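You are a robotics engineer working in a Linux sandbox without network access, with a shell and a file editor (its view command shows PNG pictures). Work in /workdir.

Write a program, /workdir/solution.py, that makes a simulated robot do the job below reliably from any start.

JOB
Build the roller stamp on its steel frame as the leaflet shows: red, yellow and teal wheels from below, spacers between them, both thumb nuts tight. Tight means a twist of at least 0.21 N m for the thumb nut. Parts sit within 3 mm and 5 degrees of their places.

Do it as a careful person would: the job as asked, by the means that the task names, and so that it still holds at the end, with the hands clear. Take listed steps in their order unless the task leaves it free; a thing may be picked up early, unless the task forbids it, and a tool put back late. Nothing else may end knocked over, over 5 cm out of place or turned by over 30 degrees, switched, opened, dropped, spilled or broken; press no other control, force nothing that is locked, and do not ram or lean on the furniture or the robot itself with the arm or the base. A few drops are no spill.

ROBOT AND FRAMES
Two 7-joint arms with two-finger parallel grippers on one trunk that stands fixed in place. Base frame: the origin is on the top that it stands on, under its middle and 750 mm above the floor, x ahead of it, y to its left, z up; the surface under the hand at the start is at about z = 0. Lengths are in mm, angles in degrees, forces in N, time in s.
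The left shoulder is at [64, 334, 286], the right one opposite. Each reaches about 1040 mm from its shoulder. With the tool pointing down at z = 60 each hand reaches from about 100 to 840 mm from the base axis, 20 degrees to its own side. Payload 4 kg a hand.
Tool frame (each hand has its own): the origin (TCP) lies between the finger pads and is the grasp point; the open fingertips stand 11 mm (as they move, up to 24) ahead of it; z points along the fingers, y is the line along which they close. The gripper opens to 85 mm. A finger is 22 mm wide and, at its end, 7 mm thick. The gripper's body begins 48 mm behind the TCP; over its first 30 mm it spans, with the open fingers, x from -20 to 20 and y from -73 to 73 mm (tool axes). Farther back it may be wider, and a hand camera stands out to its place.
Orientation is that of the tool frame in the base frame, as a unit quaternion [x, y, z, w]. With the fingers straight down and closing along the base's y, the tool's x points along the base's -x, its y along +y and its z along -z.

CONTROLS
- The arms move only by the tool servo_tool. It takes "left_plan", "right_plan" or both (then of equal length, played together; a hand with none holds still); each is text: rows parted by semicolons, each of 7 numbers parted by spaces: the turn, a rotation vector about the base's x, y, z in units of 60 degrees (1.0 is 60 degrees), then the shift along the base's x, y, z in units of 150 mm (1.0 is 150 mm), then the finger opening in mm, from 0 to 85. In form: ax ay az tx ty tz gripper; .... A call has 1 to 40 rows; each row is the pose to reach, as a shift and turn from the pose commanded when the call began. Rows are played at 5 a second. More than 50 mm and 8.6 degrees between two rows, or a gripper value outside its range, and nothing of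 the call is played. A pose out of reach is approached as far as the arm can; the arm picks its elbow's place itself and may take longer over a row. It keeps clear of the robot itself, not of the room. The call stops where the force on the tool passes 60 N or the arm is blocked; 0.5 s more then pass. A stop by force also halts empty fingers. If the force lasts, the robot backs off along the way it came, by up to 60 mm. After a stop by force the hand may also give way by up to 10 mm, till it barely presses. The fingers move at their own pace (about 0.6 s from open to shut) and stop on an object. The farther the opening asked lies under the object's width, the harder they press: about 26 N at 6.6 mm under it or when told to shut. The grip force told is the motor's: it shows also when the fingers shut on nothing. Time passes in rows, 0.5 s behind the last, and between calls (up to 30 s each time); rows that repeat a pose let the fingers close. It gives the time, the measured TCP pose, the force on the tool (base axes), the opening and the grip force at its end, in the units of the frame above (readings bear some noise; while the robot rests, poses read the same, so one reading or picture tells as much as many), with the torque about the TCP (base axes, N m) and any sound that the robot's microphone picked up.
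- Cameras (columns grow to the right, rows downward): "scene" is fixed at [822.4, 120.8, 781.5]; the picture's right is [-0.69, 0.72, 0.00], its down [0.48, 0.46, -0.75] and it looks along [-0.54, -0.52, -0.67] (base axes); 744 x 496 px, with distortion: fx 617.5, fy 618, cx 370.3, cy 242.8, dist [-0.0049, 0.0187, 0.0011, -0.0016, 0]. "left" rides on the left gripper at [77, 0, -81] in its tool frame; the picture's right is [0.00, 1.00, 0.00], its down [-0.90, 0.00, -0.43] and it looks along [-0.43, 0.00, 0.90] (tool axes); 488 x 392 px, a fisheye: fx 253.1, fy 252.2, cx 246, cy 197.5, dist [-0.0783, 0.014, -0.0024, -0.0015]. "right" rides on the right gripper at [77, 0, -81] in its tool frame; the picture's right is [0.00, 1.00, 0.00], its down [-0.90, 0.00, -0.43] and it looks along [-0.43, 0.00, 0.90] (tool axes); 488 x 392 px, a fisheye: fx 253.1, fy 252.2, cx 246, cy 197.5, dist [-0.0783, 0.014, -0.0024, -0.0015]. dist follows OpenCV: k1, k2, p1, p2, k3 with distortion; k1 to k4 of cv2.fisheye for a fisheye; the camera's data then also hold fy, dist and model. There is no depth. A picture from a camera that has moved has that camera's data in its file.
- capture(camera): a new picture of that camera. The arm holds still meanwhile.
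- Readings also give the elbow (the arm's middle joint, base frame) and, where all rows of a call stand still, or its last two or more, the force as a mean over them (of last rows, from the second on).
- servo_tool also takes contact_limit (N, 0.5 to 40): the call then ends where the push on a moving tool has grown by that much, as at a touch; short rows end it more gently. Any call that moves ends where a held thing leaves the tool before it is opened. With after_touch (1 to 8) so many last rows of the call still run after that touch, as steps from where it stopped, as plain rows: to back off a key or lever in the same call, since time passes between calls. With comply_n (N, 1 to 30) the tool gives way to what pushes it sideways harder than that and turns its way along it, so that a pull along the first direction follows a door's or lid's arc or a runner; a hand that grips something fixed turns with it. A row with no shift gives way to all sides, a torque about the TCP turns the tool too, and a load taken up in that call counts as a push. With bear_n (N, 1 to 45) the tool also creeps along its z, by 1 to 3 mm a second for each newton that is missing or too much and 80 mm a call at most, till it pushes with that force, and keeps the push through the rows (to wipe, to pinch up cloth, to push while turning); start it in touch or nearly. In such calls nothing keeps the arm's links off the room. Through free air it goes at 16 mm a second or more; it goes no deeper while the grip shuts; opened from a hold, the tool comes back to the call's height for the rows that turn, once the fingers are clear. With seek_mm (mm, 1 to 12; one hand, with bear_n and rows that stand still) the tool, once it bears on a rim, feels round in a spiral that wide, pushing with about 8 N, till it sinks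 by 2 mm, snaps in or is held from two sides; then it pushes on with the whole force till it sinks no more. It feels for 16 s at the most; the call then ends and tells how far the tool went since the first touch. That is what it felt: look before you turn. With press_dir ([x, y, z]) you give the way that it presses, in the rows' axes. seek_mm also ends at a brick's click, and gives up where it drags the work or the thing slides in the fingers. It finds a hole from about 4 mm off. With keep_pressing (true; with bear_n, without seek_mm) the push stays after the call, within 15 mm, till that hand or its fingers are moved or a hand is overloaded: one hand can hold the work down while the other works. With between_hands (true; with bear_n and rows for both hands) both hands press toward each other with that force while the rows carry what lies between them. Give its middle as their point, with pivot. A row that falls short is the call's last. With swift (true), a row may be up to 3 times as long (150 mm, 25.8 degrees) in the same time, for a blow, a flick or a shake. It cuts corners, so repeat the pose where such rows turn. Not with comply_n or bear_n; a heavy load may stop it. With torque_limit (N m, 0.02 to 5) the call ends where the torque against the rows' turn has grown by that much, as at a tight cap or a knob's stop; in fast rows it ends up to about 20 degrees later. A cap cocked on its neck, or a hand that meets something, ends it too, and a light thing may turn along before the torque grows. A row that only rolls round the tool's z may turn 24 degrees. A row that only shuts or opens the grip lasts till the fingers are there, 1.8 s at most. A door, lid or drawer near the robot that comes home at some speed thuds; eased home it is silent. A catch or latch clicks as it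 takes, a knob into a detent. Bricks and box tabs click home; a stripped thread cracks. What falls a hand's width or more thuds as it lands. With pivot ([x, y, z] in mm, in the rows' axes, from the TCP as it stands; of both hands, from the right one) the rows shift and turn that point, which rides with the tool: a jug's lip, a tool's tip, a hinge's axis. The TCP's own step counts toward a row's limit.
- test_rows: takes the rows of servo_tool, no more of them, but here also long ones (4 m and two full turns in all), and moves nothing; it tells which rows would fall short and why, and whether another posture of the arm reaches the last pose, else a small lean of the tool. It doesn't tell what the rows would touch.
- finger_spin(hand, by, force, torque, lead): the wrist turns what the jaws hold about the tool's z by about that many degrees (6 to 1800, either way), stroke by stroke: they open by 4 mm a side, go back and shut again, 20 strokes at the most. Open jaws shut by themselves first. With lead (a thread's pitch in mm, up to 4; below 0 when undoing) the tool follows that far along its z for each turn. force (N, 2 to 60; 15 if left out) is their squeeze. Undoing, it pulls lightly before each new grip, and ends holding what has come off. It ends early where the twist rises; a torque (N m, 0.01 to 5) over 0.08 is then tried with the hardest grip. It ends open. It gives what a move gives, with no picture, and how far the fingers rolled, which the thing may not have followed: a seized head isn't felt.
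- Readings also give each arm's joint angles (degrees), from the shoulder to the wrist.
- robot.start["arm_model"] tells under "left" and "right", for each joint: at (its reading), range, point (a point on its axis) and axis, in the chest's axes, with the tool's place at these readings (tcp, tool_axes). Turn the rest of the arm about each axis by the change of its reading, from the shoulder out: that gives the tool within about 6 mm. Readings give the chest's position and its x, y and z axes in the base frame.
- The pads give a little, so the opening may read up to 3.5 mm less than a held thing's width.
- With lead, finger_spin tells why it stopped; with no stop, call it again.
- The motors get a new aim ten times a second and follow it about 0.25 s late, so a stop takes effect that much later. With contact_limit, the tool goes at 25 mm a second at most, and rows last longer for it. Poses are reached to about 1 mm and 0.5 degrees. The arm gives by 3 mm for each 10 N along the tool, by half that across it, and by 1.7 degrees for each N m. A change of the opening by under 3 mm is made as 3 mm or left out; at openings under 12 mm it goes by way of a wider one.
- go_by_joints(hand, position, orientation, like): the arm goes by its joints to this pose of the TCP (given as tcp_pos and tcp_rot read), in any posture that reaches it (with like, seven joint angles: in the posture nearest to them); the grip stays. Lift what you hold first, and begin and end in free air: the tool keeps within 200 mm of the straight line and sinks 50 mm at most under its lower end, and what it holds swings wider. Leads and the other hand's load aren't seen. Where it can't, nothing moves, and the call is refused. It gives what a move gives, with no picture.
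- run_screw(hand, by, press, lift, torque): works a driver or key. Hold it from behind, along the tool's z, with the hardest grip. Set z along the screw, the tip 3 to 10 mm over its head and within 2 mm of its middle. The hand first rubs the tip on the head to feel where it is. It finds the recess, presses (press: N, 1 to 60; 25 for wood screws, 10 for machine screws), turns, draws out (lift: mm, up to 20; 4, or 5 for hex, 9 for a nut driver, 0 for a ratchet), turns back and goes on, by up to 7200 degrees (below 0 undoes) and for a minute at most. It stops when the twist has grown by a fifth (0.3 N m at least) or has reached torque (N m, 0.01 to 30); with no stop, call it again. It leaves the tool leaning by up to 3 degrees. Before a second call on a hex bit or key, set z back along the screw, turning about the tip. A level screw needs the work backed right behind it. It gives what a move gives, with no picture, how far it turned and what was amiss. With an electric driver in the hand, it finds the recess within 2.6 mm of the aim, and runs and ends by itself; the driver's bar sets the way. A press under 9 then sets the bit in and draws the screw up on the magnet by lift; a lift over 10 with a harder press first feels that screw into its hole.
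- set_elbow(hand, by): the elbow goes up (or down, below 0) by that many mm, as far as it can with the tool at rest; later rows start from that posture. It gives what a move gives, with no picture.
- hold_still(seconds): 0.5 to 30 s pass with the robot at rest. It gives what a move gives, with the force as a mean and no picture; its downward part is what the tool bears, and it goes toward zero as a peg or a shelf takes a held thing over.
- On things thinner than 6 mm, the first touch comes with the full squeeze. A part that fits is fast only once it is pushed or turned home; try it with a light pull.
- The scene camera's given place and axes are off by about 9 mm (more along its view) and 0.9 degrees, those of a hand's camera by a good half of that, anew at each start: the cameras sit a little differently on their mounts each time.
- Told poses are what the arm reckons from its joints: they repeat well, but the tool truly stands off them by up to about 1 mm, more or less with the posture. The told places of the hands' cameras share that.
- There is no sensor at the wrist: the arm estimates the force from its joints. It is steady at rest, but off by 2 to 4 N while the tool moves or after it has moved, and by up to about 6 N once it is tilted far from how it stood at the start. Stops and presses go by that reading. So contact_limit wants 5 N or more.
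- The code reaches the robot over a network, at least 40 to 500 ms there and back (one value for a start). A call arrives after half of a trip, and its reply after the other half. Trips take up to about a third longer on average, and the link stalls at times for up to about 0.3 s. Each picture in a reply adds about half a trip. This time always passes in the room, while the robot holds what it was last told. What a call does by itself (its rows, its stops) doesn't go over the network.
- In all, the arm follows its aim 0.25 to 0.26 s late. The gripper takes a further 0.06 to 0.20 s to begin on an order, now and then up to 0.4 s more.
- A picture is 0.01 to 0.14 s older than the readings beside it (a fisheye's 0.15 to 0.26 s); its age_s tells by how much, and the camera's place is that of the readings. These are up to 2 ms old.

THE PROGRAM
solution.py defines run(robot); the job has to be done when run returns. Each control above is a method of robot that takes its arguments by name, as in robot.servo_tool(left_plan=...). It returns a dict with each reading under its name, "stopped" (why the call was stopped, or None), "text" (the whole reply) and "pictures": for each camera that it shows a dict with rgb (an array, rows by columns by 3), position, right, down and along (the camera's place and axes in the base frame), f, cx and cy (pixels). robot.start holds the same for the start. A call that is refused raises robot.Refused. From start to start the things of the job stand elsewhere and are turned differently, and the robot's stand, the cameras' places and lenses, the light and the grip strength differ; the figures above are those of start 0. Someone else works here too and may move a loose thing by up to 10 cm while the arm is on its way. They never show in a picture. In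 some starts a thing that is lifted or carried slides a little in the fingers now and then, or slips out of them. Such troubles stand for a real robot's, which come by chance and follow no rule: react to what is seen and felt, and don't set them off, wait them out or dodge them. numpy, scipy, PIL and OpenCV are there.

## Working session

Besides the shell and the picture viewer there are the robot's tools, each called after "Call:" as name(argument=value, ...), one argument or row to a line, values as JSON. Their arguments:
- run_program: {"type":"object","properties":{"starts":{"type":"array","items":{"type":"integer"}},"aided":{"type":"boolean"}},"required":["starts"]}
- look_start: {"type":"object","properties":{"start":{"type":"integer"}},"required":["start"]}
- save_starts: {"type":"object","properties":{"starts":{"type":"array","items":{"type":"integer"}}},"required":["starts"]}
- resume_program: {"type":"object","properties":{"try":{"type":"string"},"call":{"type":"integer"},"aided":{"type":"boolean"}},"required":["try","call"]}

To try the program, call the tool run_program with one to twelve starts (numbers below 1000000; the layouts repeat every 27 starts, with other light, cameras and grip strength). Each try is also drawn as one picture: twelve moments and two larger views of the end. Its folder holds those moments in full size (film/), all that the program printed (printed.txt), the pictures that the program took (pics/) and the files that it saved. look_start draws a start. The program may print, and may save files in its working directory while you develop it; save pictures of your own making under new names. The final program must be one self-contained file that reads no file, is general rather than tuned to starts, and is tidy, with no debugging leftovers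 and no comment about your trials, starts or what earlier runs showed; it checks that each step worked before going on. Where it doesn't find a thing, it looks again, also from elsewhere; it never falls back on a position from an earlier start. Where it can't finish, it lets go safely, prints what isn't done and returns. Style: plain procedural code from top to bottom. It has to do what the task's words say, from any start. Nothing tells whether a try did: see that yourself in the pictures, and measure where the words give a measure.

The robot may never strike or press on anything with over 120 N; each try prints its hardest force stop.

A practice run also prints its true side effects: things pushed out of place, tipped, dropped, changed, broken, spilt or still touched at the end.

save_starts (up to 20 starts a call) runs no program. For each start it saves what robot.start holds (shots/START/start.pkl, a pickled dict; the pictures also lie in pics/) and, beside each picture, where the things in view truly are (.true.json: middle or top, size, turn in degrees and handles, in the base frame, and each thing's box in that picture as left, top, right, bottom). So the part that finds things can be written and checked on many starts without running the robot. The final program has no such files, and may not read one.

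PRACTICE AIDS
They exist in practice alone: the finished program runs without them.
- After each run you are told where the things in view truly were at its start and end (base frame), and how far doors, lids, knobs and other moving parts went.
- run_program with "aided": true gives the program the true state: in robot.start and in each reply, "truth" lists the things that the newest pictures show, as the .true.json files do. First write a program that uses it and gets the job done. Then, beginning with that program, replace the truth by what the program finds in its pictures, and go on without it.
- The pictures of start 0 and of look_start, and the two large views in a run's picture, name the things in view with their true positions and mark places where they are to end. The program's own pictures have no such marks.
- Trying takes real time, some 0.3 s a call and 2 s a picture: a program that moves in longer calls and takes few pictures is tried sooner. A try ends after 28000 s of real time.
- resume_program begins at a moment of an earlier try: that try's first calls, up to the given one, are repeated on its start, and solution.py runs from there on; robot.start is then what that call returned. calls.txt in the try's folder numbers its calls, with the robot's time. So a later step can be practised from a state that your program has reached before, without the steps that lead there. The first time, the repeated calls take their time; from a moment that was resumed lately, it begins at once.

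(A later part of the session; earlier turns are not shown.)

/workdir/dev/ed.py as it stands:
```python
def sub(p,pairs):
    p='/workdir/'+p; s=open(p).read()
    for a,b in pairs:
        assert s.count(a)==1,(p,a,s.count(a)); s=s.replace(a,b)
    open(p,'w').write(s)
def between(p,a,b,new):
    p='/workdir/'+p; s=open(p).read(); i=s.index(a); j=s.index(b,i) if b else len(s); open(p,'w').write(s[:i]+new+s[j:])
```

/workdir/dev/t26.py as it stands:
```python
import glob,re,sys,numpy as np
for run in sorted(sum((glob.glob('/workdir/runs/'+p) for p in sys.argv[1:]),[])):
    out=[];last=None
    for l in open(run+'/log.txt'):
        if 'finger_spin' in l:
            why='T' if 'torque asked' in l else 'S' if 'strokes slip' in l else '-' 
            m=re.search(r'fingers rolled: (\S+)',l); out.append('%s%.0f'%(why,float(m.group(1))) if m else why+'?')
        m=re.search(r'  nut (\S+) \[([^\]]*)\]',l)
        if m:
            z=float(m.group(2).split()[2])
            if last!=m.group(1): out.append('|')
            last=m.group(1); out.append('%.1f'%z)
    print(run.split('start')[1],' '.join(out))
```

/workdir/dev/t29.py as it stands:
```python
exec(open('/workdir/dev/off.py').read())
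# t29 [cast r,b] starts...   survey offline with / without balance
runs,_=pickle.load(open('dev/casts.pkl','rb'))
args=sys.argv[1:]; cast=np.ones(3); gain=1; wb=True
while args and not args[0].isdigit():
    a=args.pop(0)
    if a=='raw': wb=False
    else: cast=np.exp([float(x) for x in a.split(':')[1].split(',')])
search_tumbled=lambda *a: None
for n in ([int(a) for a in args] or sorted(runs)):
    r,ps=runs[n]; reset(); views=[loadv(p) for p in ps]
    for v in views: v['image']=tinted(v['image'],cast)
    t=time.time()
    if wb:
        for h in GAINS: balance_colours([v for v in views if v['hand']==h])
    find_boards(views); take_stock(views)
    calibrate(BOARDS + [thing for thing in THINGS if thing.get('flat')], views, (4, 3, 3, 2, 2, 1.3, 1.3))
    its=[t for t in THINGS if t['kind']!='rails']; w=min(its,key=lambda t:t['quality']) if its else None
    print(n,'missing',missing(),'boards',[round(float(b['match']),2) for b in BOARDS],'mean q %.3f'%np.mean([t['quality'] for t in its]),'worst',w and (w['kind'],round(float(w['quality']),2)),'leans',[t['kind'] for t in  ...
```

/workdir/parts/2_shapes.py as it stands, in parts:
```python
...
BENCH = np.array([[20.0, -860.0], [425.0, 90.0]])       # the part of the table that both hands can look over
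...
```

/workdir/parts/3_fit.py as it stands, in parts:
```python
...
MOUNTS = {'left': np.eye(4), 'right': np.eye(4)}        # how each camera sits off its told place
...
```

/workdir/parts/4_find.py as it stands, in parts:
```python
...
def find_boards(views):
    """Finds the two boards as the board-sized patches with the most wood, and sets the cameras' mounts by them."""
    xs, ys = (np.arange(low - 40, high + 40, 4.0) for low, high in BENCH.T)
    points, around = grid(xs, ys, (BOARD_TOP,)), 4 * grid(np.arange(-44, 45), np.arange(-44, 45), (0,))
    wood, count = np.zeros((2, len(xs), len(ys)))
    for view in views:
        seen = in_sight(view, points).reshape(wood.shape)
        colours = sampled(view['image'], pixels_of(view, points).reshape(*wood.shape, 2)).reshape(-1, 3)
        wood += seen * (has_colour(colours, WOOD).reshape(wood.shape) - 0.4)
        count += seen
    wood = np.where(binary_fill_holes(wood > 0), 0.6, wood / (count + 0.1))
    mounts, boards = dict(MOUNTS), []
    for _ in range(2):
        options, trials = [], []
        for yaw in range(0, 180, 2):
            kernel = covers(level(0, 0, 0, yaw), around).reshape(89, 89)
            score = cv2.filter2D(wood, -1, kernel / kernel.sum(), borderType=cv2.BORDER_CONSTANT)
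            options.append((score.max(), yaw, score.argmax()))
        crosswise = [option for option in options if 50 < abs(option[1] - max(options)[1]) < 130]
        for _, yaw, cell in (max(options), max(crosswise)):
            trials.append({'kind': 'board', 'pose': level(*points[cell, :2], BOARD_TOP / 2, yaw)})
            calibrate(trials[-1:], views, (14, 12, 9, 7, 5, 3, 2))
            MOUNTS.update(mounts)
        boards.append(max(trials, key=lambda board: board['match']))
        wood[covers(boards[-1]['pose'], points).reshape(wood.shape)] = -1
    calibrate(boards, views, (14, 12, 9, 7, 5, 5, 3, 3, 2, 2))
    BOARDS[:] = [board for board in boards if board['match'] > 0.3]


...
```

```bash
cd /workdir; for r in 055_start1094 055_start1106; do echo $r; grep -E "finger_spin|TRUE" runs/$r/log.txt | sed -e 's/\. finger_spin right//; s/.force.: 24.*Q \[/Q[/; s/the twist at the wrist rose to the//' | cut -c1-170; done
```

```text
055_start1094
 384   571   TRUE [([329.0, -284.0, 80.0], -55.0), ([322.0, -396.0, 80.0], -25.0)] [86.0]
 392   579     {'by': 1800, Q[41, 21, 42, 136, -29, 31, -145]  fingers rolled: 1030.0 | strokes: 6
 399   661   TRUE [([329.0, -285.0, 76.0], -12.0), ([322.0, -397.0, 80.0], -26.0)] [86.0]
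 407   670     {'by': 1800, Q[48, 25, 52, 136, -37, 35, -135]  fingers rolled: 1030.0 | strokes: 6
 414   750   TRUE [([330.0, -286.0, 73.0], 34.0), ([322.0, -398.0, 80.0], -26.0)] [86.0]
 421   758     {'by': 400, Q[18, 19, 12, 135, -8, 27, 20]  torque asked for fingers rolled: 161.0 | strokes: 3
 425   779   TRUE [([330.0, -286.0, 72.0], -137.0), ([322.0, -398.0, 80.0], -26.0)] [86.0]
 428   785   TRUE [([330.0, -286.0, 72.0], -137.0), ([322.0, -398.0, 80.0], -26.0)] [86.0]
 436   794     {'by': 1800, Q[31, 26, 62, 137, -42, 37, -129]  fingers rolled: 1030.0 | strokes: 6
 443   875   TRUE [([330.0, -286.0, 72.0], -137.0), ([322.0, -398.0, 76.0], 10.0)] [86.0]
 450   883     {'by': 1800, Q[31, 27, 61, 137, -43, 37, -129]  fingers rolled: 1030.0 | strokes: 6
 457   963   TRUE [([330.0, -286.0, 72.0], -137.0), ([322.0, -398.0, 73.0], 55.0)] [86.0]
 465   972     {'by': 400, Q[3, 19, 23, 136, -16, 28, 0]  torque asked for fingers rolled: 387.0 | strokes: 4
 469  1010   TRUE [([329.0, -285.0, 72.0], -138.0), ([321.0, -397.0, 72.0], -143.0)] [86.0]
 473  1019   TRUE [([329.0, -285.0, 72.0], -138.0), ([321.0, -397.0, 72.0], -143.0)] [86.0]
 481  1027     {'by': 400, Q[-8, 21, -22, 134, 18, 27, 125]  torque asked for fingers rolled: 32.0 | strokes: 2
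 485  1045   TRUE [([329.0, -285.0, 72.0], -139.0), ([319.0, -397.0, 72.0], -143.0)] [85.0]
 488  1049   TRUE [([329.0, -285.0, 72.0], -139.0), ([319.0, -397.0, 72.0], -143.0)] [85.0]
 493  1055     {'by': 400, Q[-7, 18, 10, 136, -8, 26, 34]  torque asked for fingers rolled: 342.0 | strokes: 5
 497  1097   TRUE [([328.0, -285.0, 72.0], -139.0), ([317.0, -397.0, 72.0], -144.0)] [85.0]
055_start1106
 404   619   TRUE [([325.0, -290.0, 80.0], 142.0), ([327.0, -401.0, 80.0], 114.0)] [91.0]
 412   628     {'by': 1800, Q[43, 21, 44, 137, -29, 31, -145]  fingers rolled: 1030.0 | strokes: 6
 419   711   TRUE [([325.0, -290.0, 77.0], -169.0), ([327.0, -402.0, 80.0], 114.0)] [90.0]
 427   720     {'by': 1800, Q[50, 24, 54, 137, -36, 33, -138]  fingers rolled: 1030.0 | strokes: 6
 434   804   TRUE [([325.0, -289.0, 73.0], -117.0), ([327.0, -401.0, 80.0], 114.0)] [90.0]
 442   813     {'by': 400, Q[28, 19, 25, 137, -18, 27, -16]  torque asked for fingers rolled: 211.0 | strokes: 3
 446   835   TRUE [([324.0, -290.0, 72.0], 39.0), ([326.0, -402.0, 80.0], 114.0)] [90.0]
 449   843   TRUE [([324.0, -290.0, 72.0], 39.0), ([326.0, -402.0, 80.0], 114.0)] [90.0]
 457   852     {'by': 1800, Q[32, 27, 63, 137, -43, 37, -129]  fingers rolled: 1030.0 | strokes: 6
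 464   935   TRUE [([325.0, -290.0, 72.0], 39.0), ([326.0, -402.0, 76.0], 163.0)] [90.0]
 472   944     {'by': 1800, Q[30, 27, 60, 137, -44, 36, -128]  fingers rolled: 1030.0 | strokes: 6
 479  1027   TRUE [([324.0, -290.0, 72.0], 39.0), ([326.0, -402.0, 73.0], -147.0)] [90.0]
 484  1033     {'by': 400, Q[12, 21, 35, 136, -25, 29, -24]  torque asked for fingers rolled: 219.0 | strokes: 3
 488  1058   TRUE [([324.0, -289.0, 72.0], 39.0), ([325.0, -401.0, 72.0], 2.0)] [90.0]
 492  1068   TRUE [([324.0, -289.0, 72.0], 39.0), ([325.0, -401.0, 72.0], 2.0)] [90.0]
 498  1075     {'by': 400, Q[-7, 20, -19, 135, 14, 27, 125]  torque asked for fingers rolled: 48.0 | strokes: 2
 502  1093   TRUE [([323.0, -289.0, 72.0], 38.0), ([323.0, -401.0, 72.0], 1.0)] [89.0]
 505  1097   TRUE [([323.0, -289.0, 72.0], 38.0), ([323.0, -401.0, 72.0], 1.0)] [89.0]
 510  1103     {'by': 400, Q[-23, 19, -10, 135, 7, 26, 120]  torque asked for fingers rolled: 2.0 | strokes: 2
 514  1118   TRUE [([323.0, -289.0, 72.0], 38.0), ([322.0, -401.0, 72.0], 1.0)] [89.0]
```

```bash
cd /workdir; python3 - <<'E'
exec(open('/workdir/dev/ed.py').read())
sub('parts/4_find.py',[("""    xs, ys = (np.arange(low - 40, high + 40, 4.0) for low, high in BENCH.T)
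""","""    mounts, boards = {hand: np.eye(4) for hand in MOUNTS}, []
    MOUNTS.update(mounts)
    xs, ys = (np.arange(low - 40, high + 40, 4.0) for low, high in BENCH.T)
"""),("""    mounts, boards = dict(MOUNTS), []
""","")])
E
dev/mk; python3 dev/t29.py 152 90; cp -r parts dev/old/parts_056
```

```text
152 missing [] boards [0.68, 0.66] mean q 0.834 worst ('frame', 0.66) leans [] [1.   1.03 1.14] [1.   1.26 1.49]
90 missing [] boards [0.57, 0.55] mean q 0.743 worst ('teal wheel', 0.65) leans [] [1.1  1.05 1.  ] [1.16 1.08 1.  ]
```

Call:
run_program(
  starts=[153,154,155,156,157,158,159,160,161,162,163,164],
)

```text
start 153: the program ran to its end; ended at 1123 s after 571 calls; force stops 0; side effects: none; picture: runs/056_start153/film.png
truly, at the start (base frame, mm): roller frame middle [212.0, -355.0, 39.0], turned 79.0 degrees; red pattern wheel middle [250.0, -606.0, 14.0], turned -4.0 degrees; yellow pattern wheel middle [184.0, -722.0, 14.0], turned 71.0 degrees; teal pattern wheel middle [271.0, -718.0, 14.0], turned -95.0 degrees; spacer middle [360.0, -705.0, 13.0], turned -79.0 degrees; spacer middle [348.0, -644.0, 13.0], turned -79.0 degrees; ink roller middle [316.0, -568.0, 35.0], turned -24.0 degrees; roller handle middle [332.0, -202.0, 35.0], turned 23.0 degrees; cheek plate middle [162.0, -139.0, 20.0], turned 103.0 degrees; thumb nut middle [335.0, -139.0, 15.0], turned -77.0 degrees; thumb nut middle [316.0, -61.0, 15.0], turned -77.0 degrees; handle board middle [240.0, -120.0, 9.0], turned 103.0 degrees; wheel board middle [260.0, -655.0, 4.0], turned 101.0 degrees; blue pattern wheel middle [164.0, -624.0, 14.0], turned 21.0 degrees
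truly, at the end (base frame, mm): roller frame middle [326.0, -342.0, 39.0], turned 90.0 degrees; red pattern wheel middle [326.0, -396.0, 11.0], turned 44.0 degrees; yellow pattern wheel middle [326.0, -396.0, 32.0], turned 168.0 degrees; teal pattern wheel middle [326.0, -396.0, 53.0], turned -20.0 degrees; ink roller middle [326.0, -356.0, 32.0], turned 141.0 degrees; roller handle middle [325.0, -262.0, 32.0], turned 91.0 degrees; cheek plate middle [326.0, -343.0, 62.0], turned 90.0 degrees; thumb nut middle [326.0, -284.0, 73.0], turned -33.0 degrees; thumb nut middle [326.0, -396.0, 72.0], turned -41.0 degrees; wheel board middle [260.0, -655.0, 4.0], turned 101.0 degrees; blue pattern wheel middle [164.0, -624.0, 14.0], turned 21.0 degrees; napkin middle [159.0, 188.0, 20.0], its own corners [[187.0, 268.0, 0.0], [286.0, 162.0, 0.0], [122.0, 57.0, 0.0], [19.0, 144.0, 0.0]], 36% lying open; leaflet middle [-126.0, -677.0, 133.0], turned 92.0 degrees
The roller stamp is built and both thumb nuts are tight.

start 154: the program ran to its end; ended at 1346 s after 676 calls; force stops 0; side effects: none; picture: runs/056_start154/film.png
truly, at the start (base frame, mm): roller frame middle [220.0, -349.0, 39.0], turned 96.0 degrees; red pattern wheel middle [242.0, -577.0, 14.0], turned -9.0 degrees; yellow pattern wheel middle [112.0, -654.0, 14.0], turned 45.0 degrees; teal pattern wheel middle [197.0, -677.0, 14.0], turned -5.0 degrees; spacer middle [263.0, -718.0, 13.0], turned 25.0 degrees; spacer middle [294.0, -656.0, 13.0], turned -105.0 degrees; ink roller middle [311.0, -590.0, 35.0], turned -105.0 degrees; roller handle middle [218.0, -66.0, 35.0], turned 80.0 degrees; cheek plate middle [145.0, -89.0, 20.0], turned 80.0 degrees; thumb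 nut middle [303.0, -158.0, 15.0], turned -100.0 degrees; thumb nut middle [317.0, -80.0, 15.0], turned -100.0 degrees; leaflet middle [-106.0, -665.0, 133.0], turned 94.0 degrees; wheel board middle [210.0, -628.0, 4.0], turned 75.0 degrees; blue pattern wheel middle [138.0, -558.0, 14.0], turned -5.0 degrees; handle board middle [223.0, -103.0, 9.0], turned 80.0 degrees
truly, at the end (base frame, mm): roller frame middle [321.0, -346.0, 39.0], turned 86.0 degrees; red pattern wheel middle [317.0, -400.0, 11.0], turned 139.0 degrees; yellow pattern wheel middle [317.0, -400.0, 32.0], turned -31.0 degrees; teal pattern wheel middle [318.0, -400.0, 53.0], turned -71.0 degrees; ink roller middle [320.0, -360.0, 32.0], turned -136.0 degrees; roller handle middle [324.0, -266.0, 32.0], turned 89.0 degrees; cheek plate middle [322.0, -347.0, 62.0], turned 86.0 degrees; thumb nut middle [317.0, -400.0, 72.0], turned 26.0 degrees; thumb nut middle [325.0, -289.0, 73.0], turned 160.0 degrees; ink dauber middle [367.0, 430.0, 26.0], turned -90.0 degrees; square printing block middle [300.0, 425.0, 23.0], turned -86.0 degrees; wheel board middle [210.0, -628.0, 4.0], turned 75.0 degrees; violet fabric ink bottle middle [230.0, 428.0, 31.0], turned 80.0 degrees; blue pattern wheel middle [138.0, -558.0, 14.0], turned -5.0 degrees; round printing block middle [160.0, 430.0, 23.0], turned -90.0 degrees; green fabric ink bottle middle [92.0, 425.0, 31.0], turned 80.0 degrees
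The roller stamp is built and both thumb nuts are tight.

start 155: the program ran to its end; ended at 1034 s after 494 calls; force stops 0; side effects: none; picture: runs/056_start155/film.png
truly, at the start (base frame, mm): roller frame middle [204.0, -368.0, 39.0], turned 96.0 degrees; red pattern wheel middle [197.0, -578.0, 14.0], turned -8.0 degrees; yellow pattern wheel middle [138.0, -701.0, 14.0], turned 10.0 degrees; teal pattern wheel middle [208.0, -677.0, 14.0], turned 17.0 degrees; spacer middle [298.0, -685.0, 13.0], turned -83.0 degrees; spacer middle [296.0, -641.0, 13.0], turned 58.0 degrees; ink roller middle [283.0, -556.0, 35.0], turned -83.0 degrees; roller handle middle [239.0, -116.0, 35.0], turned 102.0 degrees; cheek plate middle [156.0, -133.0, 20.0], turned 102.0 degrees; thumb nut middle [328.0, -136.0, 15.0], turned -78.0 degrees; thumb nut middle [325.0, -46.0, 15.0], turned 168.0 degrees; wheel board middle [203.0, -627.0, 4.0], turned 97.0 degrees; blue pattern wheel middle [110.0, -588.0, 14.0], turned 17.0 degrees; leaflet middle [-112.0, -695.0, 133.0], turned 75.0 degrees; handle board middle [234.0, -116.0, 9.0], turned 102.0 degrees
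truly, at the end (base frame, mm): roller frame middle [326.0, -347.0, 39.0], turned 90.0 degrees; red pattern wheel middle [326.0, -401.0, 11.0], turned 96.0 degrees; yellow pattern wheel middle [326.0, -401.0, 32.0], turned -64.0 degrees; teal pattern wheel middle [327.0, -401.0, 53.0], turned -44.0 degrees; ink roller middle [326.0, -361.0, 32.0], turned -8.0 degrees; roller handle middle [325.0, -266.0, 32.0], turned 92.0 degrees; cheek plate middle [326.0, -348.0, 62.0], turned 90.0 degrees; thumb nut middle [326.0, -289.0, 73.0], turned -163.0 degrees; thumb nut middle [327.0, -401.0, 72.0], turned 59.0 degrees; wheel board middle [203.0, -627.0, 4.0], turned 97.0 degrees; blue pattern wheel middle [110.0, -588.0, 14.0], turned 17.0 degrees; napkin middle [159.0, 188.0, 20.0], its own corners [[187.0, 268.0, 0.0], [286.0, 162.0, 0.0], [122.0, 57.0, 0.0], [19.0, 144.0, 0.0]], 36% lying open; leaflet middle [-112.0, -695.0, 133.0], turned 75.0 degrees
The roller stamp is built and both thumb nuts are tight.

start 156: the program ran to its end; ended at 1197 s after 583 calls; force stops 0; side effects: none; picture: runs/056_start156/film.png
truly, at the start (base frame, mm): roller frame middle [205.0, -375.0, 39.0], turned 108.0 degrees; red pattern wheel middle [178.0, -613.0, 14.0], turned 3.0 degrees; yellow pattern wheel middle [126.0, -735.0, 14.0], turned 78.0 degrees; teal pattern wheel middle [209.0, -708.0, 14.0], turned 28.0 degrees; spacer middle [298.0, -698.0, 13.0], turned -72.0 degrees; spacer middle [282.0, -651.0, 13.0], turned -135.0 degrees; ink roller middle [258.0, -574.0, 35.0], turned -72.0 degrees; roller handle middle [319.0, -243.0, 14.0], turned -176.0 degrees; cheek plate middle [139.0, -113.0, 20.0], turned 97.0 degrees; thumb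 nut middle [311.0, -132.0, 15.0], turned -83.0 degrees; thumb nut middle [285.0, -55.0, 15.0], turned -25.0 degrees; blue pattern wheel middle [95.0, -640.0, 14.0], turned 28.0 degrees; wheel board middle [194.0, -660.0, 4.0], turned 108.0 degrees; leaflet middle [-141.0, -609.0, 133.0], turned 86.0 degrees; handle board middle [219.0, -103.0, 9.0], turned 97.0 degrees
truly, at the end (base frame, mm): roller frame middle [322.0, -342.0, 39.0], turned 87.0 degrees; red pattern wheel middle [320.0, -397.0, 11.0], turned 91.0 degrees; yellow pattern wheel middle [319.0, -397.0, 32.0], turned 14.0 degrees; teal pattern wheel middle [319.0, -397.0, 53.0], turned -36.0 degrees; ink roller middle [321.0, -356.0, 32.0], turned 119.0 degrees; roller handle middle [325.0, -261.0, 32.0], turned 88.0 degrees; cheek plate middle [322.0, -343.0, 62.0], turned 88.0 degrees; thumb nut middle [325.0, -284.0, 73.0], turned -155.0 degrees; thumb nut middle [320.0, -396.0, 72.0], turned -147.0 degrees; wheel board middle [194.0, -660.0, 4.0], turned 108.0 degrees; blue pattern wheel middle [95.0, -640.0, 14.0], turned 28.0 degrees; napkin middle [159.0, 188.0, 20.0], its own corners [[187.0, 268.0, 0.0], [286.0, 162.0, 0.0], [122.0, 57.0, 0.0], [19.0, 144.0, 0.0]], 36% lying open; leaflet middle [-141.0, -609.0, 133.0], turned 86.0 degrees
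The roller stamp is built and both thumb nuts are tight.

start 157: the program ran to its end; ended at 1342 s after 649 calls; force stops 0; side effects: none; picture: runs/056_start157/film.png
truly, at the start (base frame, mm): roller frame middle [197.0, -348.0, 39.0], turned 83.0 degrees; red pattern wheel middle [185.0, -543.0, 14.0], turned 63.0 degrees; yellow pattern wheel middle [98.0, -629.0, 14.0], turned 58.0 degrees; teal pattern wheel middle [176.0, -646.0, 14.0], turned -95.0 degrees; spacer middle [274.0, -653.0, 13.0], turned -92.0 degrees; spacer middle [276.0, -592.0, 13.0], turned -92.0 degrees; ink roller middle [278.0, -524.0, 35.0], turned -92.0 degrees; roller handle middle [185.0, -185.0, 35.0], turned 94.0 degrees; cheek plate middle [128.0, -142.0, 20.0], turned 88.0 degrees; thumb nut middle [274.0, -194.0, 15.0], turned -73.0 degrees; thumb nut middle [297.0, -108.0, 15.0], turned -92.0 degrees; leaflet middle [-136.0, -670.0, 133.0], turned 82.0 degrees; wheel board middle [188.0, -582.0, 4.0], turned 88.0 degrees; blue pattern wheel middle [102.0, -530.0, 14.0], turned 8.0 degrees; handle board middle [208.0, -145.0, 9.0], turned 88.0 degrees
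truly, at the end (base frame, mm): roller frame middle [324.0, -337.0, 39.0], turned 79.0 degrees; red pattern wheel middle [313.0, -389.0, 11.0], turned 127.0 degrees; yellow pattern wheel middle [314.0, -389.0, 32.0], turned 169.0 degrees; teal pattern wheel middle [314.0, -389.0, 53.0], turned -35.0 degrees; ink roller middle [321.0, -350.0, 32.0], turned 21.0 degrees; roller handle middle [338.0, -258.0, 32.0], turned 80.0 degrees; cheek plate middle [323.0, -337.0, 62.0], turned 79.0 degrees; thumb nut middle [335.0, -280.0, 73.0], turned -123.0 degrees; thumb nut middle [313.0, -390.0, 72.0], turned 101.0 degrees; wheel board middle [188.0, -582.0, 4.0], turned 88.0 degrees; blue pattern wheel middle [102.0, -530.0, 14.0], turned 8.0 degrees; napkin middle [159.0, 188.0, 20.0], its own corners [[187.0, 268.0, 0.0], [286.0, 162.0, 0.0], [122.0, 57.0, 0.0], [19.0, 144.0, 0.0]], 36% lying open; leaflet middle [-136.0, -670.0, 133.0], turned 82.0 degrees
The roller stamp is built and both thumb nuts are tight.

start 158: the program ran to its end; ended at 1174 s after 546 calls; force stops 0; side effects: none; picture: runs/056_start158/film.png
truly, at the start (base frame, mm): roller frame middle [243.0, -344.0, 39.0], turned 74.0 degrees; red pattern wheel middle [209.0, -584.0, 14.0], turned -6.0 degrees; yellow pattern wheel middle [138.0, -697.0, 14.0], turned 69.0 degrees; teal pattern wheel middle [225.0, -683.0, 14.0], turned 19.0 degrees; spacer middle [309.0, -666.0, 13.0], turned 80.0 degrees; spacer middle [305.0, -626.0, 13.0], turned -81.0 degrees; ink roller middle [294.0, -558.0, 35.0], turned -81.0 degrees; roller handle middle [244.0, -174.0, 35.0], turned 74.0 degrees; cheek plate middle [168.0, -81.0, 20.0], turned 75.0 degrees; thumb nut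 middle [319.0, -164.0, 15.0], turned -105.0 degrees; thumb nut middle [340.0, -87.0, 15.0], turned -105.0 degrees; blue pattern wheel middle [122.0, -599.0, 14.0], turned 19.0 degrees; wheel board middle [217.0, -634.0, 4.0], turned 99.0 degrees; leaflet middle [-142.0, -654.0, 133.0], turned 84.0 degrees; handle board middle [245.0, -102.0, 9.0], turned 75.0 degrees
truly, at the end (base frame, mm): roller frame middle [327.0, -348.0, 39.0], turned 90.0 degrees; red pattern wheel middle [327.0, -402.0, 11.0], turned 42.0 degrees; yellow pattern wheel middle [327.0, -402.0, 32.0], turned 24.0 degrees; teal pattern wheel middle [327.0, -402.0, 53.0], turned -42.0 degrees; ink roller middle [327.0, -362.0, 32.0], turned 158.0 degrees; roller handle middle [326.0, -267.0, 32.0], turned 91.0 degrees; cheek plate middle [326.0, -348.0, 62.0], turned 90.0 degrees; thumb nut middle [327.0, -290.0, 73.0], turned 13.0 degrees; thumb nut middle [327.0, -402.0, 72.0], turned 168.0 degrees; wheel board middle [217.0, -634.0, 4.0], turned 99.0 degrees; blue pattern wheel middle [122.0, -599.0, 14.0], turned 19.0 degrees; napkin middle [159.0, 188.0, 20.0], its own corners [[187.0, 268.0, 0.0], [286.0, 162.0, 0.0], [122.0, 57.0, 0.0], [19.0, 144.0, 0.0]], 36% lying open; leaflet middle [-142.0, -654.0, 133.0], turned 84.0 degrees
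The roller stamp is built and both thumb nuts are tight.

start 159: the program ran to its end; ended at 1405 s after 613 calls; force stops 0; side effects: none; picture: runs/056_start159/film.png
truly, at the start (base frame, mm): roller frame middle [220.0, -377.0, 39.0], turned 72.0 degrees; red pattern wheel middle [267.0, -579.0, 14.0], turned -37.0 degrees; yellow pattern wheel middle [148.0, -639.0, 14.0], turned 38.0 degrees; teal pattern wheel middle [230.0, -672.0, 14.0], turned -12.0 degrees; spacer middle [304.0, -722.0, 13.0], turned -112.0 degrees; spacer middle [325.0, -652.0, 13.0], turned 162.0 degrees; ink roller middle [353.0, -602.0, 35.0], turned -112.0 degrees; roller handle middle [232.0, -107.0, 35.0], turned -87.0 degrees; cheek plate middle [176.0, -112.0, 20.0], turned 91.0 degrees; thumb nut middle [331.0, -161.0, 15.0], turned 57.0 degrees; thumb nut middle [326.0, -50.0, 15.0], turned -12.0 degrees; leaflet middle [-96.0, -637.0, 133.0], turned 81.0 degrees; handle board middle [256.0, -110.0, 9.0], turned 91.0 degrees; blue pattern wheel middle [186.0, -546.0, 14.0], turned -12.0 degrees; wheel board middle [248.0, -626.0, 4.0], turned 68.0 degrees
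truly, at the end (base frame, mm): roller frame middle [323.0, -347.0, 39.0], turned 85.0 degrees; red pattern wheel middle [318.0, -402.0, 11.0], turned -116.0 degrees; yellow pattern wheel middle [319.0, -401.0, 32.0], turned -27.0 degrees; teal pattern wheel middle [318.0, -401.0, 53.0], turned -109.0 degrees; ink roller middle [321.0, -361.0, 32.0], turned -57.0 degrees; roller handle middle [329.0, -266.0, 32.0], turned 85.0 degrees; cheek plate middle [323.0, -347.0, 62.0], turned 85.0 degrees; thumb nut middle [328.0, -290.0, 73.0], turned 109.0 degrees; thumb nut middle [318.0, -401.0, 72.0], turned -7.0 degrees; wheel board middle [248.0, -626.0, 4.0], turned 68.0 degrees; blue pattern wheel middle [186.0, -546.0, 14.0], turned -12.0 degrees; leaflet middle [-96.0, -637.0, 133.0], turned 81.0 degrees; napkin middle [159.0, 188.0, 20.0], its own corners [[187.0, 268.0, 0.0], [286.0, 162.0, 0.0], [122.0, 57.0, 0.0], [19.0, 144.0, 0.0]], 36% lying open
The roller stamp is built and both thumb nuts are tight.

start 160: the program ran to its end; ended at 1088 s after 541 calls; force stops 0; side effects: none; picture: runs/056_start160/film.png
truly, at the start (base frame, mm): roller frame middle [181.0, -320.0, 39.0], turned 57.0 degrees; red pattern wheel middle [216.0, -555.0, 14.0], turned 2.0 degrees; yellow pattern wheel middle [161.0, -677.0, 14.0], turned 77.0 degrees; teal pattern wheel middle [245.0, -651.0, 14.0], turned 27.0 degrees; spacer middle [334.0, -642.0, 13.0], turned -73.0 degrees; spacer middle [313.0, -604.0, 13.0], turned 64.0 degrees; ink roller middle [296.0, -518.0, 35.0], turned -73.0 degrees; roller handle middle [295.0, -217.0, 35.0], turned -71.0 degrees; cheek plate middle [180.0, -114.0, 20.0], turned 96.0 degrees; thumb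 nut middle [351.0, -137.0, 15.0], turned -84.0 degrees; thumb nut middle [343.0, -57.0, 15.0], turned -84.0 degrees; blue pattern wheel middle [132.0, -581.0, 14.0], turned 27.0 degrees; wheel board middle [230.0, -603.0, 4.0], turned 107.0 degrees; leaflet middle [-124.0, -637.0, 133.0], turned 103.0 degrees; handle board middle [260.0, -106.0, 9.0], turned 96.0 degrees
truly, at the end (base frame, mm): roller frame middle [326.0, -342.0, 39.0], turned 89.0 degrees; red pattern wheel middle [325.0, -396.0, 11.0], turned 89.0 degrees; yellow pattern wheel middle [326.0, -395.0, 32.0], turned -180.0 degrees; teal pattern wheel middle [326.0, -396.0, 53.0], turned 42.0 degrees; ink roller middle [327.0, -355.0, 32.0], turned 91.0 degrees; roller handle middle [327.0, -261.0, 32.0], turned 89.0 degrees; cheek plate middle [326.0, -342.0, 62.0], turned 89.0 degrees; thumb nut middle [327.0, -284.0, 73.0], turned 139.0 degrees; thumb nut middle [325.0, -396.0, 72.0], turned -63.0 degrees; ink dauber middle [367.0, 430.0, 26.0], turned -90.0 degrees; square printing block middle [300.0, 425.0, 23.0], turned -86.0 degrees; violet fabric ink bottle middle [230.0, 428.0, 31.0], turned 80.0 degrees; wheel board middle [230.0, -603.0, 4.0], turned 107.0 degrees; blue pattern wheel middle [132.0, -581.0, 14.0], turned 27.0 degrees; round printing block middle [160.0, 430.0, 23.0], turned -90.0 degrees; green fabric ink bottle middle [92.0, 425.0, 31.0], turned 80.0 degrees
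The roller stamp is built and both thumb nuts are tight.

start 161: the program ran to its end; ended at 1222 s after 552 calls; force stops 0; side effects: none; picture: runs/056_start161/film.png
truly, at the start (base frame, mm): roller frame middle [163.0, -354.0, 39.0], turned 91.0 degrees; red pattern wheel middle [253.0, -554.0, 14.0], turned 154.0 degrees; yellow pattern wheel middle [160.0, -648.0, 14.0], turned 67.0 degrees; teal pattern wheel middle [247.0, -637.0, 14.0], turned 17.0 degrees; spacer middle [337.0, -645.0, 13.0], turned -83.0 degrees; spacer middle [330.0, -584.0, 13.0], turned -83.0 degrees; ink roller middle [322.0, -516.0, 35.0], turned -83.0 degrees; roller handle middle [245.0, -104.0, 35.0], turned 98.0 degrees; cheek plate middle [161.0, -115.0, 20.0], turned 98.0 degrees; thumb nut middle [339.0, -121.0, 15.0], turned 15.0 degrees; thumb nut middle [333.0, -39.0, 15.0], turned 2.0 degrees; blue pattern wheel middle [149.0, -548.0, 14.0], turned 17.0 degrees; wheel board middle [242.0, -588.0, 4.0], turned 97.0 degrees; leaflet middle [-88.0, -640.0, 133.0], turned 104.0 degrees; handle board middle [240.0, -104.0, 9.0], turned 98.0 degrees
truly, at the end (base frame, mm): roller frame middle [322.0, -348.0, 39.0], turned 88.0 degrees; red pattern wheel middle [319.0, -402.0, 11.0], turned -123.0 degrees; yellow pattern wheel middle [319.0, -402.0, 32.0], turned 140.0 degrees; teal pattern wheel middle [319.0, -402.0, 53.0], turned 144.0 degrees; ink roller middle [321.0, -362.0, 32.0], turned 58.0 degrees; roller handle middle [325.0, -267.0, 32.0], turned 88.0 degrees; cheek plate middle [322.0, -348.0, 62.0], turned 88.0 degrees; thumb nut middle [324.0, -290.0, 73.0], turned 85.0 degrees; thumb nut middle [320.0, -402.0, 72.0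], turned 46.0 degrees; ink dauber middle [367.0, 430.0, 26.0], turned -90.0 degrees; square printing block middle [300.0, 425.0, 23.0], turned -86.0 degrees; violet fabric ink bottle middle [230.0, 428.0, 31.0], turned 80.0 degrees; wheel board middle [242.0, -588.0, 4.0], turned 97.0 degrees; blue pattern wheel middle [149.0, -548.0, 14.0], turned 17.0 degrees; round printing block middle [160.0, 430.0, 23.0], turned -90.0 degrees; green fabric ink bottle middle [92.0, 425.0, 31.0], turned 80.0 degrees
The roller stamp is built and both thumb nuts are tight.

start 162: the program ran to its end; ended at 1209 s after 557 calls; force stops 0; side effects: none; picture: runs/056_start162/film.png
truly, at the start (base frame, mm): roller frame middle [168.0, -327.0, 39.0], turned 84.0 degrees; red pattern wheel middle [224.0, -563.0, 14.0], turned -7.0 degrees; yellow pattern wheel middle [150.0, -674.0, 14.0], turned 68.0 degrees; teal pattern wheel middle [238.0, -662.0, 14.0], turned 18.0 degrees; spacer middle [327.0, -669.0, 13.0], turned -82.0 degrees; spacer middle [319.0, -607.0, 13.0], turned -82.0 degrees; ink roller middle [329.0, -562.0, 35.0], turned 26.0 degrees; roller handle middle [257.0, -232.0, 27.0], turned -97.0 degrees; cheek plate middle [145.0, -95.0, 20.0], turned 92.0 degrees; thumb nut middle [315.0, -128.0, 15.0], turned -88.0 degrees; thumb nut middle [318.0, -30.0, 15.0], turned 2.0 degrees; wheel board middle [231.0, -613.0, 4.0], turned 98.0 degrees; leaflet middle [-63.0, -690.0, 133.0], turned 84.0 degrees; blue pattern wheel middle [137.0, -575.0, 14.0], turned 18.0 degrees; handle board middle [225.0, -91.0, 9.0], turned 92.0 degrees
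truly, at the end (base frame, mm): roller frame middle [324.0, -342.0, 39.0], turned 78.0 degrees; red pattern wheel middle [314.0, -394.0, 11.0], turned 10.0 degrees; yellow pattern wheel middle [314.0, -394.0, 32.0], turned 109.0 degrees; teal pattern wheel middle [314.0, -394.0, 53.0], turned -98.0 degrees; ink roller middle [321.0, -355.0, 32.0], turned -1.0 degrees; roller handle middle [341.0, -262.0, 32.0], turned 79.0 degrees; cheek plate middle [324.0, -341.0, 62.0], turned 78.0 degrees; thumb nut middle [336.0, -285.0, 73.0], turned -56.0 degrees; thumb nut middle [313.0, -394.0, 72.0], turned -108.0 degrees; wheel board middle [231.0, -613.0, 4.0], turned 98.0 degrees; blue pattern wheel middle [137.0, -575.0, 14.0], turned 18.0 degrees; leaflet middle [-63.0, -690.0, 133.0], turned 84.0 degrees; napkin middle [159.0, 188.0, 20.0], its own corners [[187.0, 268.0, 0.0], [286.0, 162.0, 0.0], [122.0, 57.0, 0.0], [19.0, 144.0, 0.0]], 36% lying open
The roller stamp is built and both thumb nuts are tight.

start 163: the program ran to its end; ended at 1012 s after 496 calls; force stops 0; side effects: none; picture: runs/056_start163/film.png
truly, at the start (base frame, mm): roller frame middle [207.0, -381.0, 39.0], turned 96.0 degrees; red pattern wheel middle [222.0, -547.0, 14.0], turned -8.0 degrees; yellow pattern wheel middle [108.0, -639.0, 14.0], turned 47.0 degrees; teal pattern wheel middle [194.0, -659.0, 14.0], turned -3.0 degrees; spacer middle [260.0, -704.0, 13.0], turned -42.0 degrees; spacer middle [290.0, -635.0, 13.0], turned -103.0 degrees; ink roller middle [305.0, -569.0, 35.0], turned -103.0 degrees; roller handle middle [187.0, -134.0, 35.0], turned -97.0 degrees; cheek plate middle [121.0, -86.0, 20.0], turned 87.0 degrees; thumb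 nut middle [289.0, -119.0, 15.0], turned -105.0 degrees; thumb nut middle [290.0, -54.0, 15.0], turned -93.0 degrees; leaflet middle [-87.0, -656.0, 133.0], turned 85.0 degrees; blue pattern wheel middle [130.0, -542.0, 14.0], turned -3.0 degrees; wheel board middle [205.0, -610.0, 4.0], turned 77.0 degrees; handle board middle [201.0, -90.0, 9.0], turned 87.0 degrees
truly, at the end (base frame, mm): roller frame middle [326.0, -342.0, 39.0], turned 89.0 degrees; red pattern wheel middle [325.0, -396.0, 11.0], turned 84.0 degrees; yellow pattern wheel middle [325.0, -396.0, 32.0], turned 31.0 degrees; teal pattern wheel middle [325.0, -396.0, 53.0], turned 86.0 degrees; ink roller middle [325.0, -355.0, 32.0], turned 47.0 degrees; roller handle middle [326.0, -261.0, 32.0], turned 89.0 degrees; cheek plate middle [325.0, -342.0, 62.0], turned 89.0 degrees; thumb nut middle [326.0, -284.0, 73.0], turned 160.0 degrees; thumb nut middle [325.0, -396.0, 72.0], turned 127.0 degrees; wheel board middle [205.0, -610.0, 4.0], turned 77.0 degrees; blue pattern wheel middle [130.0, -542.0, 14.0], turned -3.0 degrees; leaflet middle [-87.0, -656.0, 133.0], turned 85.0 degrees; napkin middle [159.0, 188.0, 20.0], its own corners [[187.0, 268.0, 0.0], [286.0, 162.0, 0.0], [122.0, 57.0, 0.0], [19.0, 144.0, 0.0]], 36% lying open
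The roller stamp is built and both thumb nuts are tight.

start 164: the program ran to its end; ended at 1099 s after 530 calls; force stops 0; side effects: none; picture: runs/056_start164/film.png
truly, at the start (base frame, mm): roller frame middle [228.0, -360.0, 39.0], turned 101.0 degrees; red pattern wheel middle [199.0, -607.0, 14.0], turned -142.0 degrees; yellow pattern wheel middle [133.0, -704.0, 14.0], turned 68.0 degrees; teal pattern wheel middle [220.0, -692.0, 14.0], turned 18.0 degrees; spacer middle [297.0, -678.0, 13.0], turned -113.0 degrees; spacer middle [301.0, -636.0, 13.0], turned -82.0 degrees; ink roller middle [291.0, -568.0, 35.0], turned -82.0 degrees; roller handle middle [94.0, -189.0, 27.0], turned 95.0 degrees; cheek plate middle [142.0, -88.0, 20.0], turned 88.0 degrees; thumb nut middle [290.0, -129.0, 15.0], turned 72.0 degrees; thumb nut middle [311.0, -52.0, 15.0], turned -92.0 degrees; wheel board middle [213.0, -642.0, 4.0], turned 98.0 degrees; blue pattern wheel middle [119.0, -605.0, 14.0], turned 18.0 degrees; handle board middle [222.0, -90.0, 9.0], turned 88.0 degrees; leaflet middle [-125.0, -606.0, 133.0], turned 98.0 degrees
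truly, at the end (base frame, mm): roller frame middle [324.0, -344.0, 39.0], turned 91.0 degrees; red pattern wheel middle [324.0, -398.0, 11.0], turned -168.0 degrees; yellow pattern wheel middle [325.0, -398.0, 32.0], turned 159.0 degrees; teal pattern wheel middle [325.0, -398.0, 53.0], turned 108.0 degrees; roller handle middle [322.0, -263.0, 32.0], turned 92.0 degrees; cheek plate middle [324.0, -344.0, 62.0], turned 92.0 degrees; thumb nut middle [323.0, -286.0, 73.0], turned -28.0 degrees; thumb nut middle [325.0, -398.0, 72.0], turned -88.0 degrees; wheel board middle [213.0, -642.0, 4.0], turned 98.0 degrees; blue pattern wheel middle [119.0, -605.0, 14.0], turned 18.0 degrees; napkin middle [159.0, 188.0, 20.0], its own corners [[187.0, 268.0, 0.0], [286.0, 162.0, 0.0], [122.0, 57.0, 0.0], [19.0, 144.0, 0.0]], 36% lying open; leaflet middle [-125.0, -606.0, 133.0], turned 98.0 degrees
The roller stamp is built and both thumb nuts are tight.
```

```bash
cd /workdir; dev/ev $(cd runs; ls -d 056_start*); grep -c "slipped out" runs/056*/log.txt | cut -d/ -f2,3 | tr '\n' ' '; python3 dev/t26.py '056*'; cat dev/ev
```

```text
153 | 23:SURVEY []; 43:put handleL; 46:slid handleL -1.2/0.0/-0°; 65:put frameL; real 1574 cpu 70
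154 | 23:SURVEY []; 42:put frameL; 250:replan handleR; 259:replan handleR; 342:slid nutR 2.2/0.0/-0°; 371:NOTHREAD nutR; 402:NOTHREAD nutR; 436:!the thumb nut does not go onto its post(nutR); 437:put nutR; 439:slid nutR -1.9/4.9/-2°; real 1843 cpu 78
155 | 23:SURVEY []; 43:put frameL; real 1465 cpu 62
156 | 23:SURVEY []; 42:put handleR; 68:put frameL; 70:slid frameL 5.4/4.8/8°; 310:put handleL; 313:slid handleL -1.3/-0.0/0°; real 1637 cpu 78
157 | 23:SURVEY []; 43:put frameL; 45:slid frameL 5.8/2.1/7°; 135:replan yellowR(handleL); 327:put handleL; 329:slid handleL 0.6/0.0/0°; 404:!the left arm fell short of its aim(plateL)(nutR); real 1681 cpu 90
158 | 23:SURVEY []; 42:put frameL; real 1591 cpu 74
159 | 23:SURVEY []; 45:put frameL; 47:slid frameL 15.6/6.8/19°; 49:!the left arm fell short of its aim(frameL); 49:put frameL; 51:LOST frameL; 83:slid frameL 16.3/13.7/22°; 85:!the left arm fell short of its aim(frameL); 86:!the robot refused a move (row 1 steps farther than a row can; nothing (frameL); 87:!the robot refused a move (row 1 steps farther than a row can; nothing (frameL); 97:LOST frameL; 334:replan handleR; real 1813 cpu 85
160 | 23:SURVEY []; 41:put handleR; 69:put frameL; 186:NOTICED; 186:replan spacerR; real 1534 cpu 74
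161 | 23:SURVEY []; 42:put frameR; 161:slid spacerR -1.6/-0.0/-0°(tealR); 307:!the right arm fell short of its aim(handleR); real 1613 cpu 73
162 | 23:SURVEY []; 40:put frameL; 254:put handleL; 256:slid handleL 0.8/3.3/-1°; 285:slid handleR 2.0/0.0/-0°; 301:!the right arm fell short of its aim(handleR); 355:replan nutR; real 1601 cpu 73
163 | 23:SURVEY []; 43:put frameL; real 1447 cpu 63
164 | 23:SURVEY []; 43:put frameL; 94:replan spacerR; 253:handleR cost6.7; 268:put handleR; real 1521 cpu 71
056_start153/log.txt:0 056_start154/log.txt:0 056_start155/log.txt:0 056_start156/log.txt:0 056_start157/log.txt:2 056_start158/log.txt:0 056_start159/log.txt:0 056_start160/log.txt:0 056_start161/log.txt:1 056_start162/log.txt:0 056_start163/log.txt:0 056_start164/log.txt:0 153 | 79.9 -1030 76.9 -1030 73.8 T186 72.7 | 80.0 -1030 76.5 -1030 73.2 T211 73.0 | 72.6 T12 72.5 | 73.1 T1 72.9
154 | 80.0 -1030 76.0 -1030 71.9 T161 72.8 | 80.0 -1030 76.3 -1030 72.8 -400 72.9 -400 73.0 T349 73.1 | 72.1 T2 71.6 | 72.7 T349 73.0
155 | 79.7 -1030 77.2 -1030 72.4 T186 72.7 | 80.2 -1030 76.4 -1030 73.0 T213 73.0 | 72.4 T2 72.6 | 72.9 T32 72.8
156 | 80.4 -1030 77.4 -1030 72.9 T161 72.6 | 80.3 -1030 76.2 -1030 72.3 T186 73.8 | 72.8 T56 72.9 | 73.2 T11 73.0
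157 | 80.0 -1030 77.1 -1030 74.0 T186 71.7 | 80.3 -1030 77.3 -1030 73.6 T211 73.3 | 73.1 T278 73.2 | 72.8 T310 72.7
158 | 80.3 -1030 78.2 -1030 74.6 T186 72.4 | 80.8 -1030 79.6 -1030 75.5 T186 74.6 | 73.3 T11 73.4 | 74.6 T11 74.5
159 | 80.0 -1030 76.2 -1030 72.9 T192 72.5 | 80.0 -1030 76.4 -1030 72.8 -400 72.4 T373 72.3 | 72.8 T356 72.3 | 72.5 T210 72.4
160 | 80.0 -1030 77.3 -1030 73.6 T159 72.0 | 80.2 -1030 77.3 -1030 73.6 T208 73.4 | 72.4 T22 72.1 | 73.3 T22 73.0
161 | 79.9 -1030 75.7 -1030 73.6 T161 72.8 | 80.7 -1030 76.9 -1030 73.2 T229 72.8 | 73.1 T32 73.1 | 73.5 T2 73.5
162 | 80.3 -1030 77.4 -1030 73.7 T147 72.6 | 80.6 -1030 77.4 -1030 73.5 T210 73.0 | 73.4 T1 73.5 | 73.1 T22 73.2
163 | 80.0 -1030 76.3 -1030 73.4 T167 72.2 | 80.0 -1030 76.2 -1030 73.1 T186 72.6 | 72.1 T1 72.1 | 72.6 T12 72.4
164 | 80.2 -1030 77.1 -1030 73.4 T186 72.0 | 80.0 -1030 76.4 -1030 72.4 T236 72.4 | 72.8 T2 72.8 | 72.2 T2 72.2
#!/usr/bin/env python3
# dev/ev RUN... : one line of notable events per run
import sys,re,numpy as np
for run in sys.argv[1:]:
    out=[];cur=''
    for l in open('/workdir/runs/%s/log.txt'%run):
        w=l.split()
        if len(w)<3: continue
        n=w[0]
        if w[2]=='TAKE':
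            cur=re.match(r'.*TAKE (.*) (left|right) cost (\S+)',l); c=float(cur.group(3)); cur=cur.group(1).split()[-1 if 'wheel' not in cur.group(1) else 0]+cur.group(2)[0].upper()
            if c>6: out.append('%s:%s cost%.1f'%(n,cur,c))
        elif w[2]=='DROP': out.append('%s:DROP%s'%(n,re.search(r' (\d) \[',l[12:]).group(1)))
        elif w[2]=='tumbled' and w[3]!='None': out.append('%s:tumbled %s'%(n,re.search(r'tilt \S+ q \S+',l).group(0)))
        elif w[2]=='PUT': out.append('%s:put %s'%(n,cur))
        elif w[2]=='grip':
            a=re.findall(r'\[([^\]]*)\]',l); s,t=[np.array(x.split(),float) for x in a[:2]]
            e=np.array(a[2].split(),float) if len(a)>2 else np.zeros(3)
            if w[3]!='True': out.append('%s:LOST %s'%(n,cur))
            elif np.linalg.norm(s)>1.6 or np.linalg.norm(t)>2: out.append('%s:slid %s %.1f/%.1f/%.0f°'%(n,cur,s[0],s[2],t[1]))
            if np.linalg.norm(e)>3 and w[3]=='True': out.append('%s:GRIPERR %s'%(n,e))
        elif w[2]=='thread' and w[3]=='False': out.append('%s:NOTHREAD %s'%(n,cur))
        elif w[2]=='took' and w[3]=='False': out.append('%s:replan %s'%(n,cur))
        elif w[2] in('PUSH','SLIDE','NOTICED','UNREACHABLE'): out.append('%s:%s'%(n,w[2]))
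        elif w[2]=='SURVEY' and ('missing []' not in l or n!='22'): out.append('%s:SURVEY %s'%(n,re.search(r'\[[^\]]*\]',l).group(0)))
        elif w[2]=='follow' and 'ERR' in l and w[3]=='True':
            e=np.array(re.search(r'ERR \[([^\]]*)\]',l).group(1).split(),float)
            if np.linalg.norm(e)>3.2 and 'frame' not in l or np.linalg.norm(e)>5: out.append('%s:ERR %s %s'%(n,w[5],e))
        elif w[2]=='PRINT' and 'built' not in l: out.append('%s:!%s(%s)'%(n,' '.join(w[3:]).replace('Trying again: ','').replace('a part slipped out of the fingers','slip')[:70],cur))
        elif 'hardest' in l and 'hardest' not in ' '.join(out): out.append('%s:%s'%(n,l[l.index('hardest'):].strip()))
        elif w[2]=='END': out.append(' '.join(w[3:]))
        elif 'Traceback' in l: out.append('CRASH')
    l='; '.join(out); l=re.sub(r'; \d+:!slip\((\w+)\)',r'(\1)',l); l=re.sub(r'!Giving up, as (.*?)\. Not done[^;]*',r'GAVE UP \1',l).replace('is not to be seen where it was','unseen')
    out=[];seen={}
    for x in l.split('; '):
        k=re.sub(r'[\d. -]+','',x); seen[k]=seen.get(k,0)+1
        if 'DROP' in x or seen[k]<=2: out.append(x)
    l='; '.join(out); l=re.sub(r'\d+:DROP\d\(\w+\); (?=\d+:DROP|real)','.',l)
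    print(run.split('start')[1],'|',l)
```

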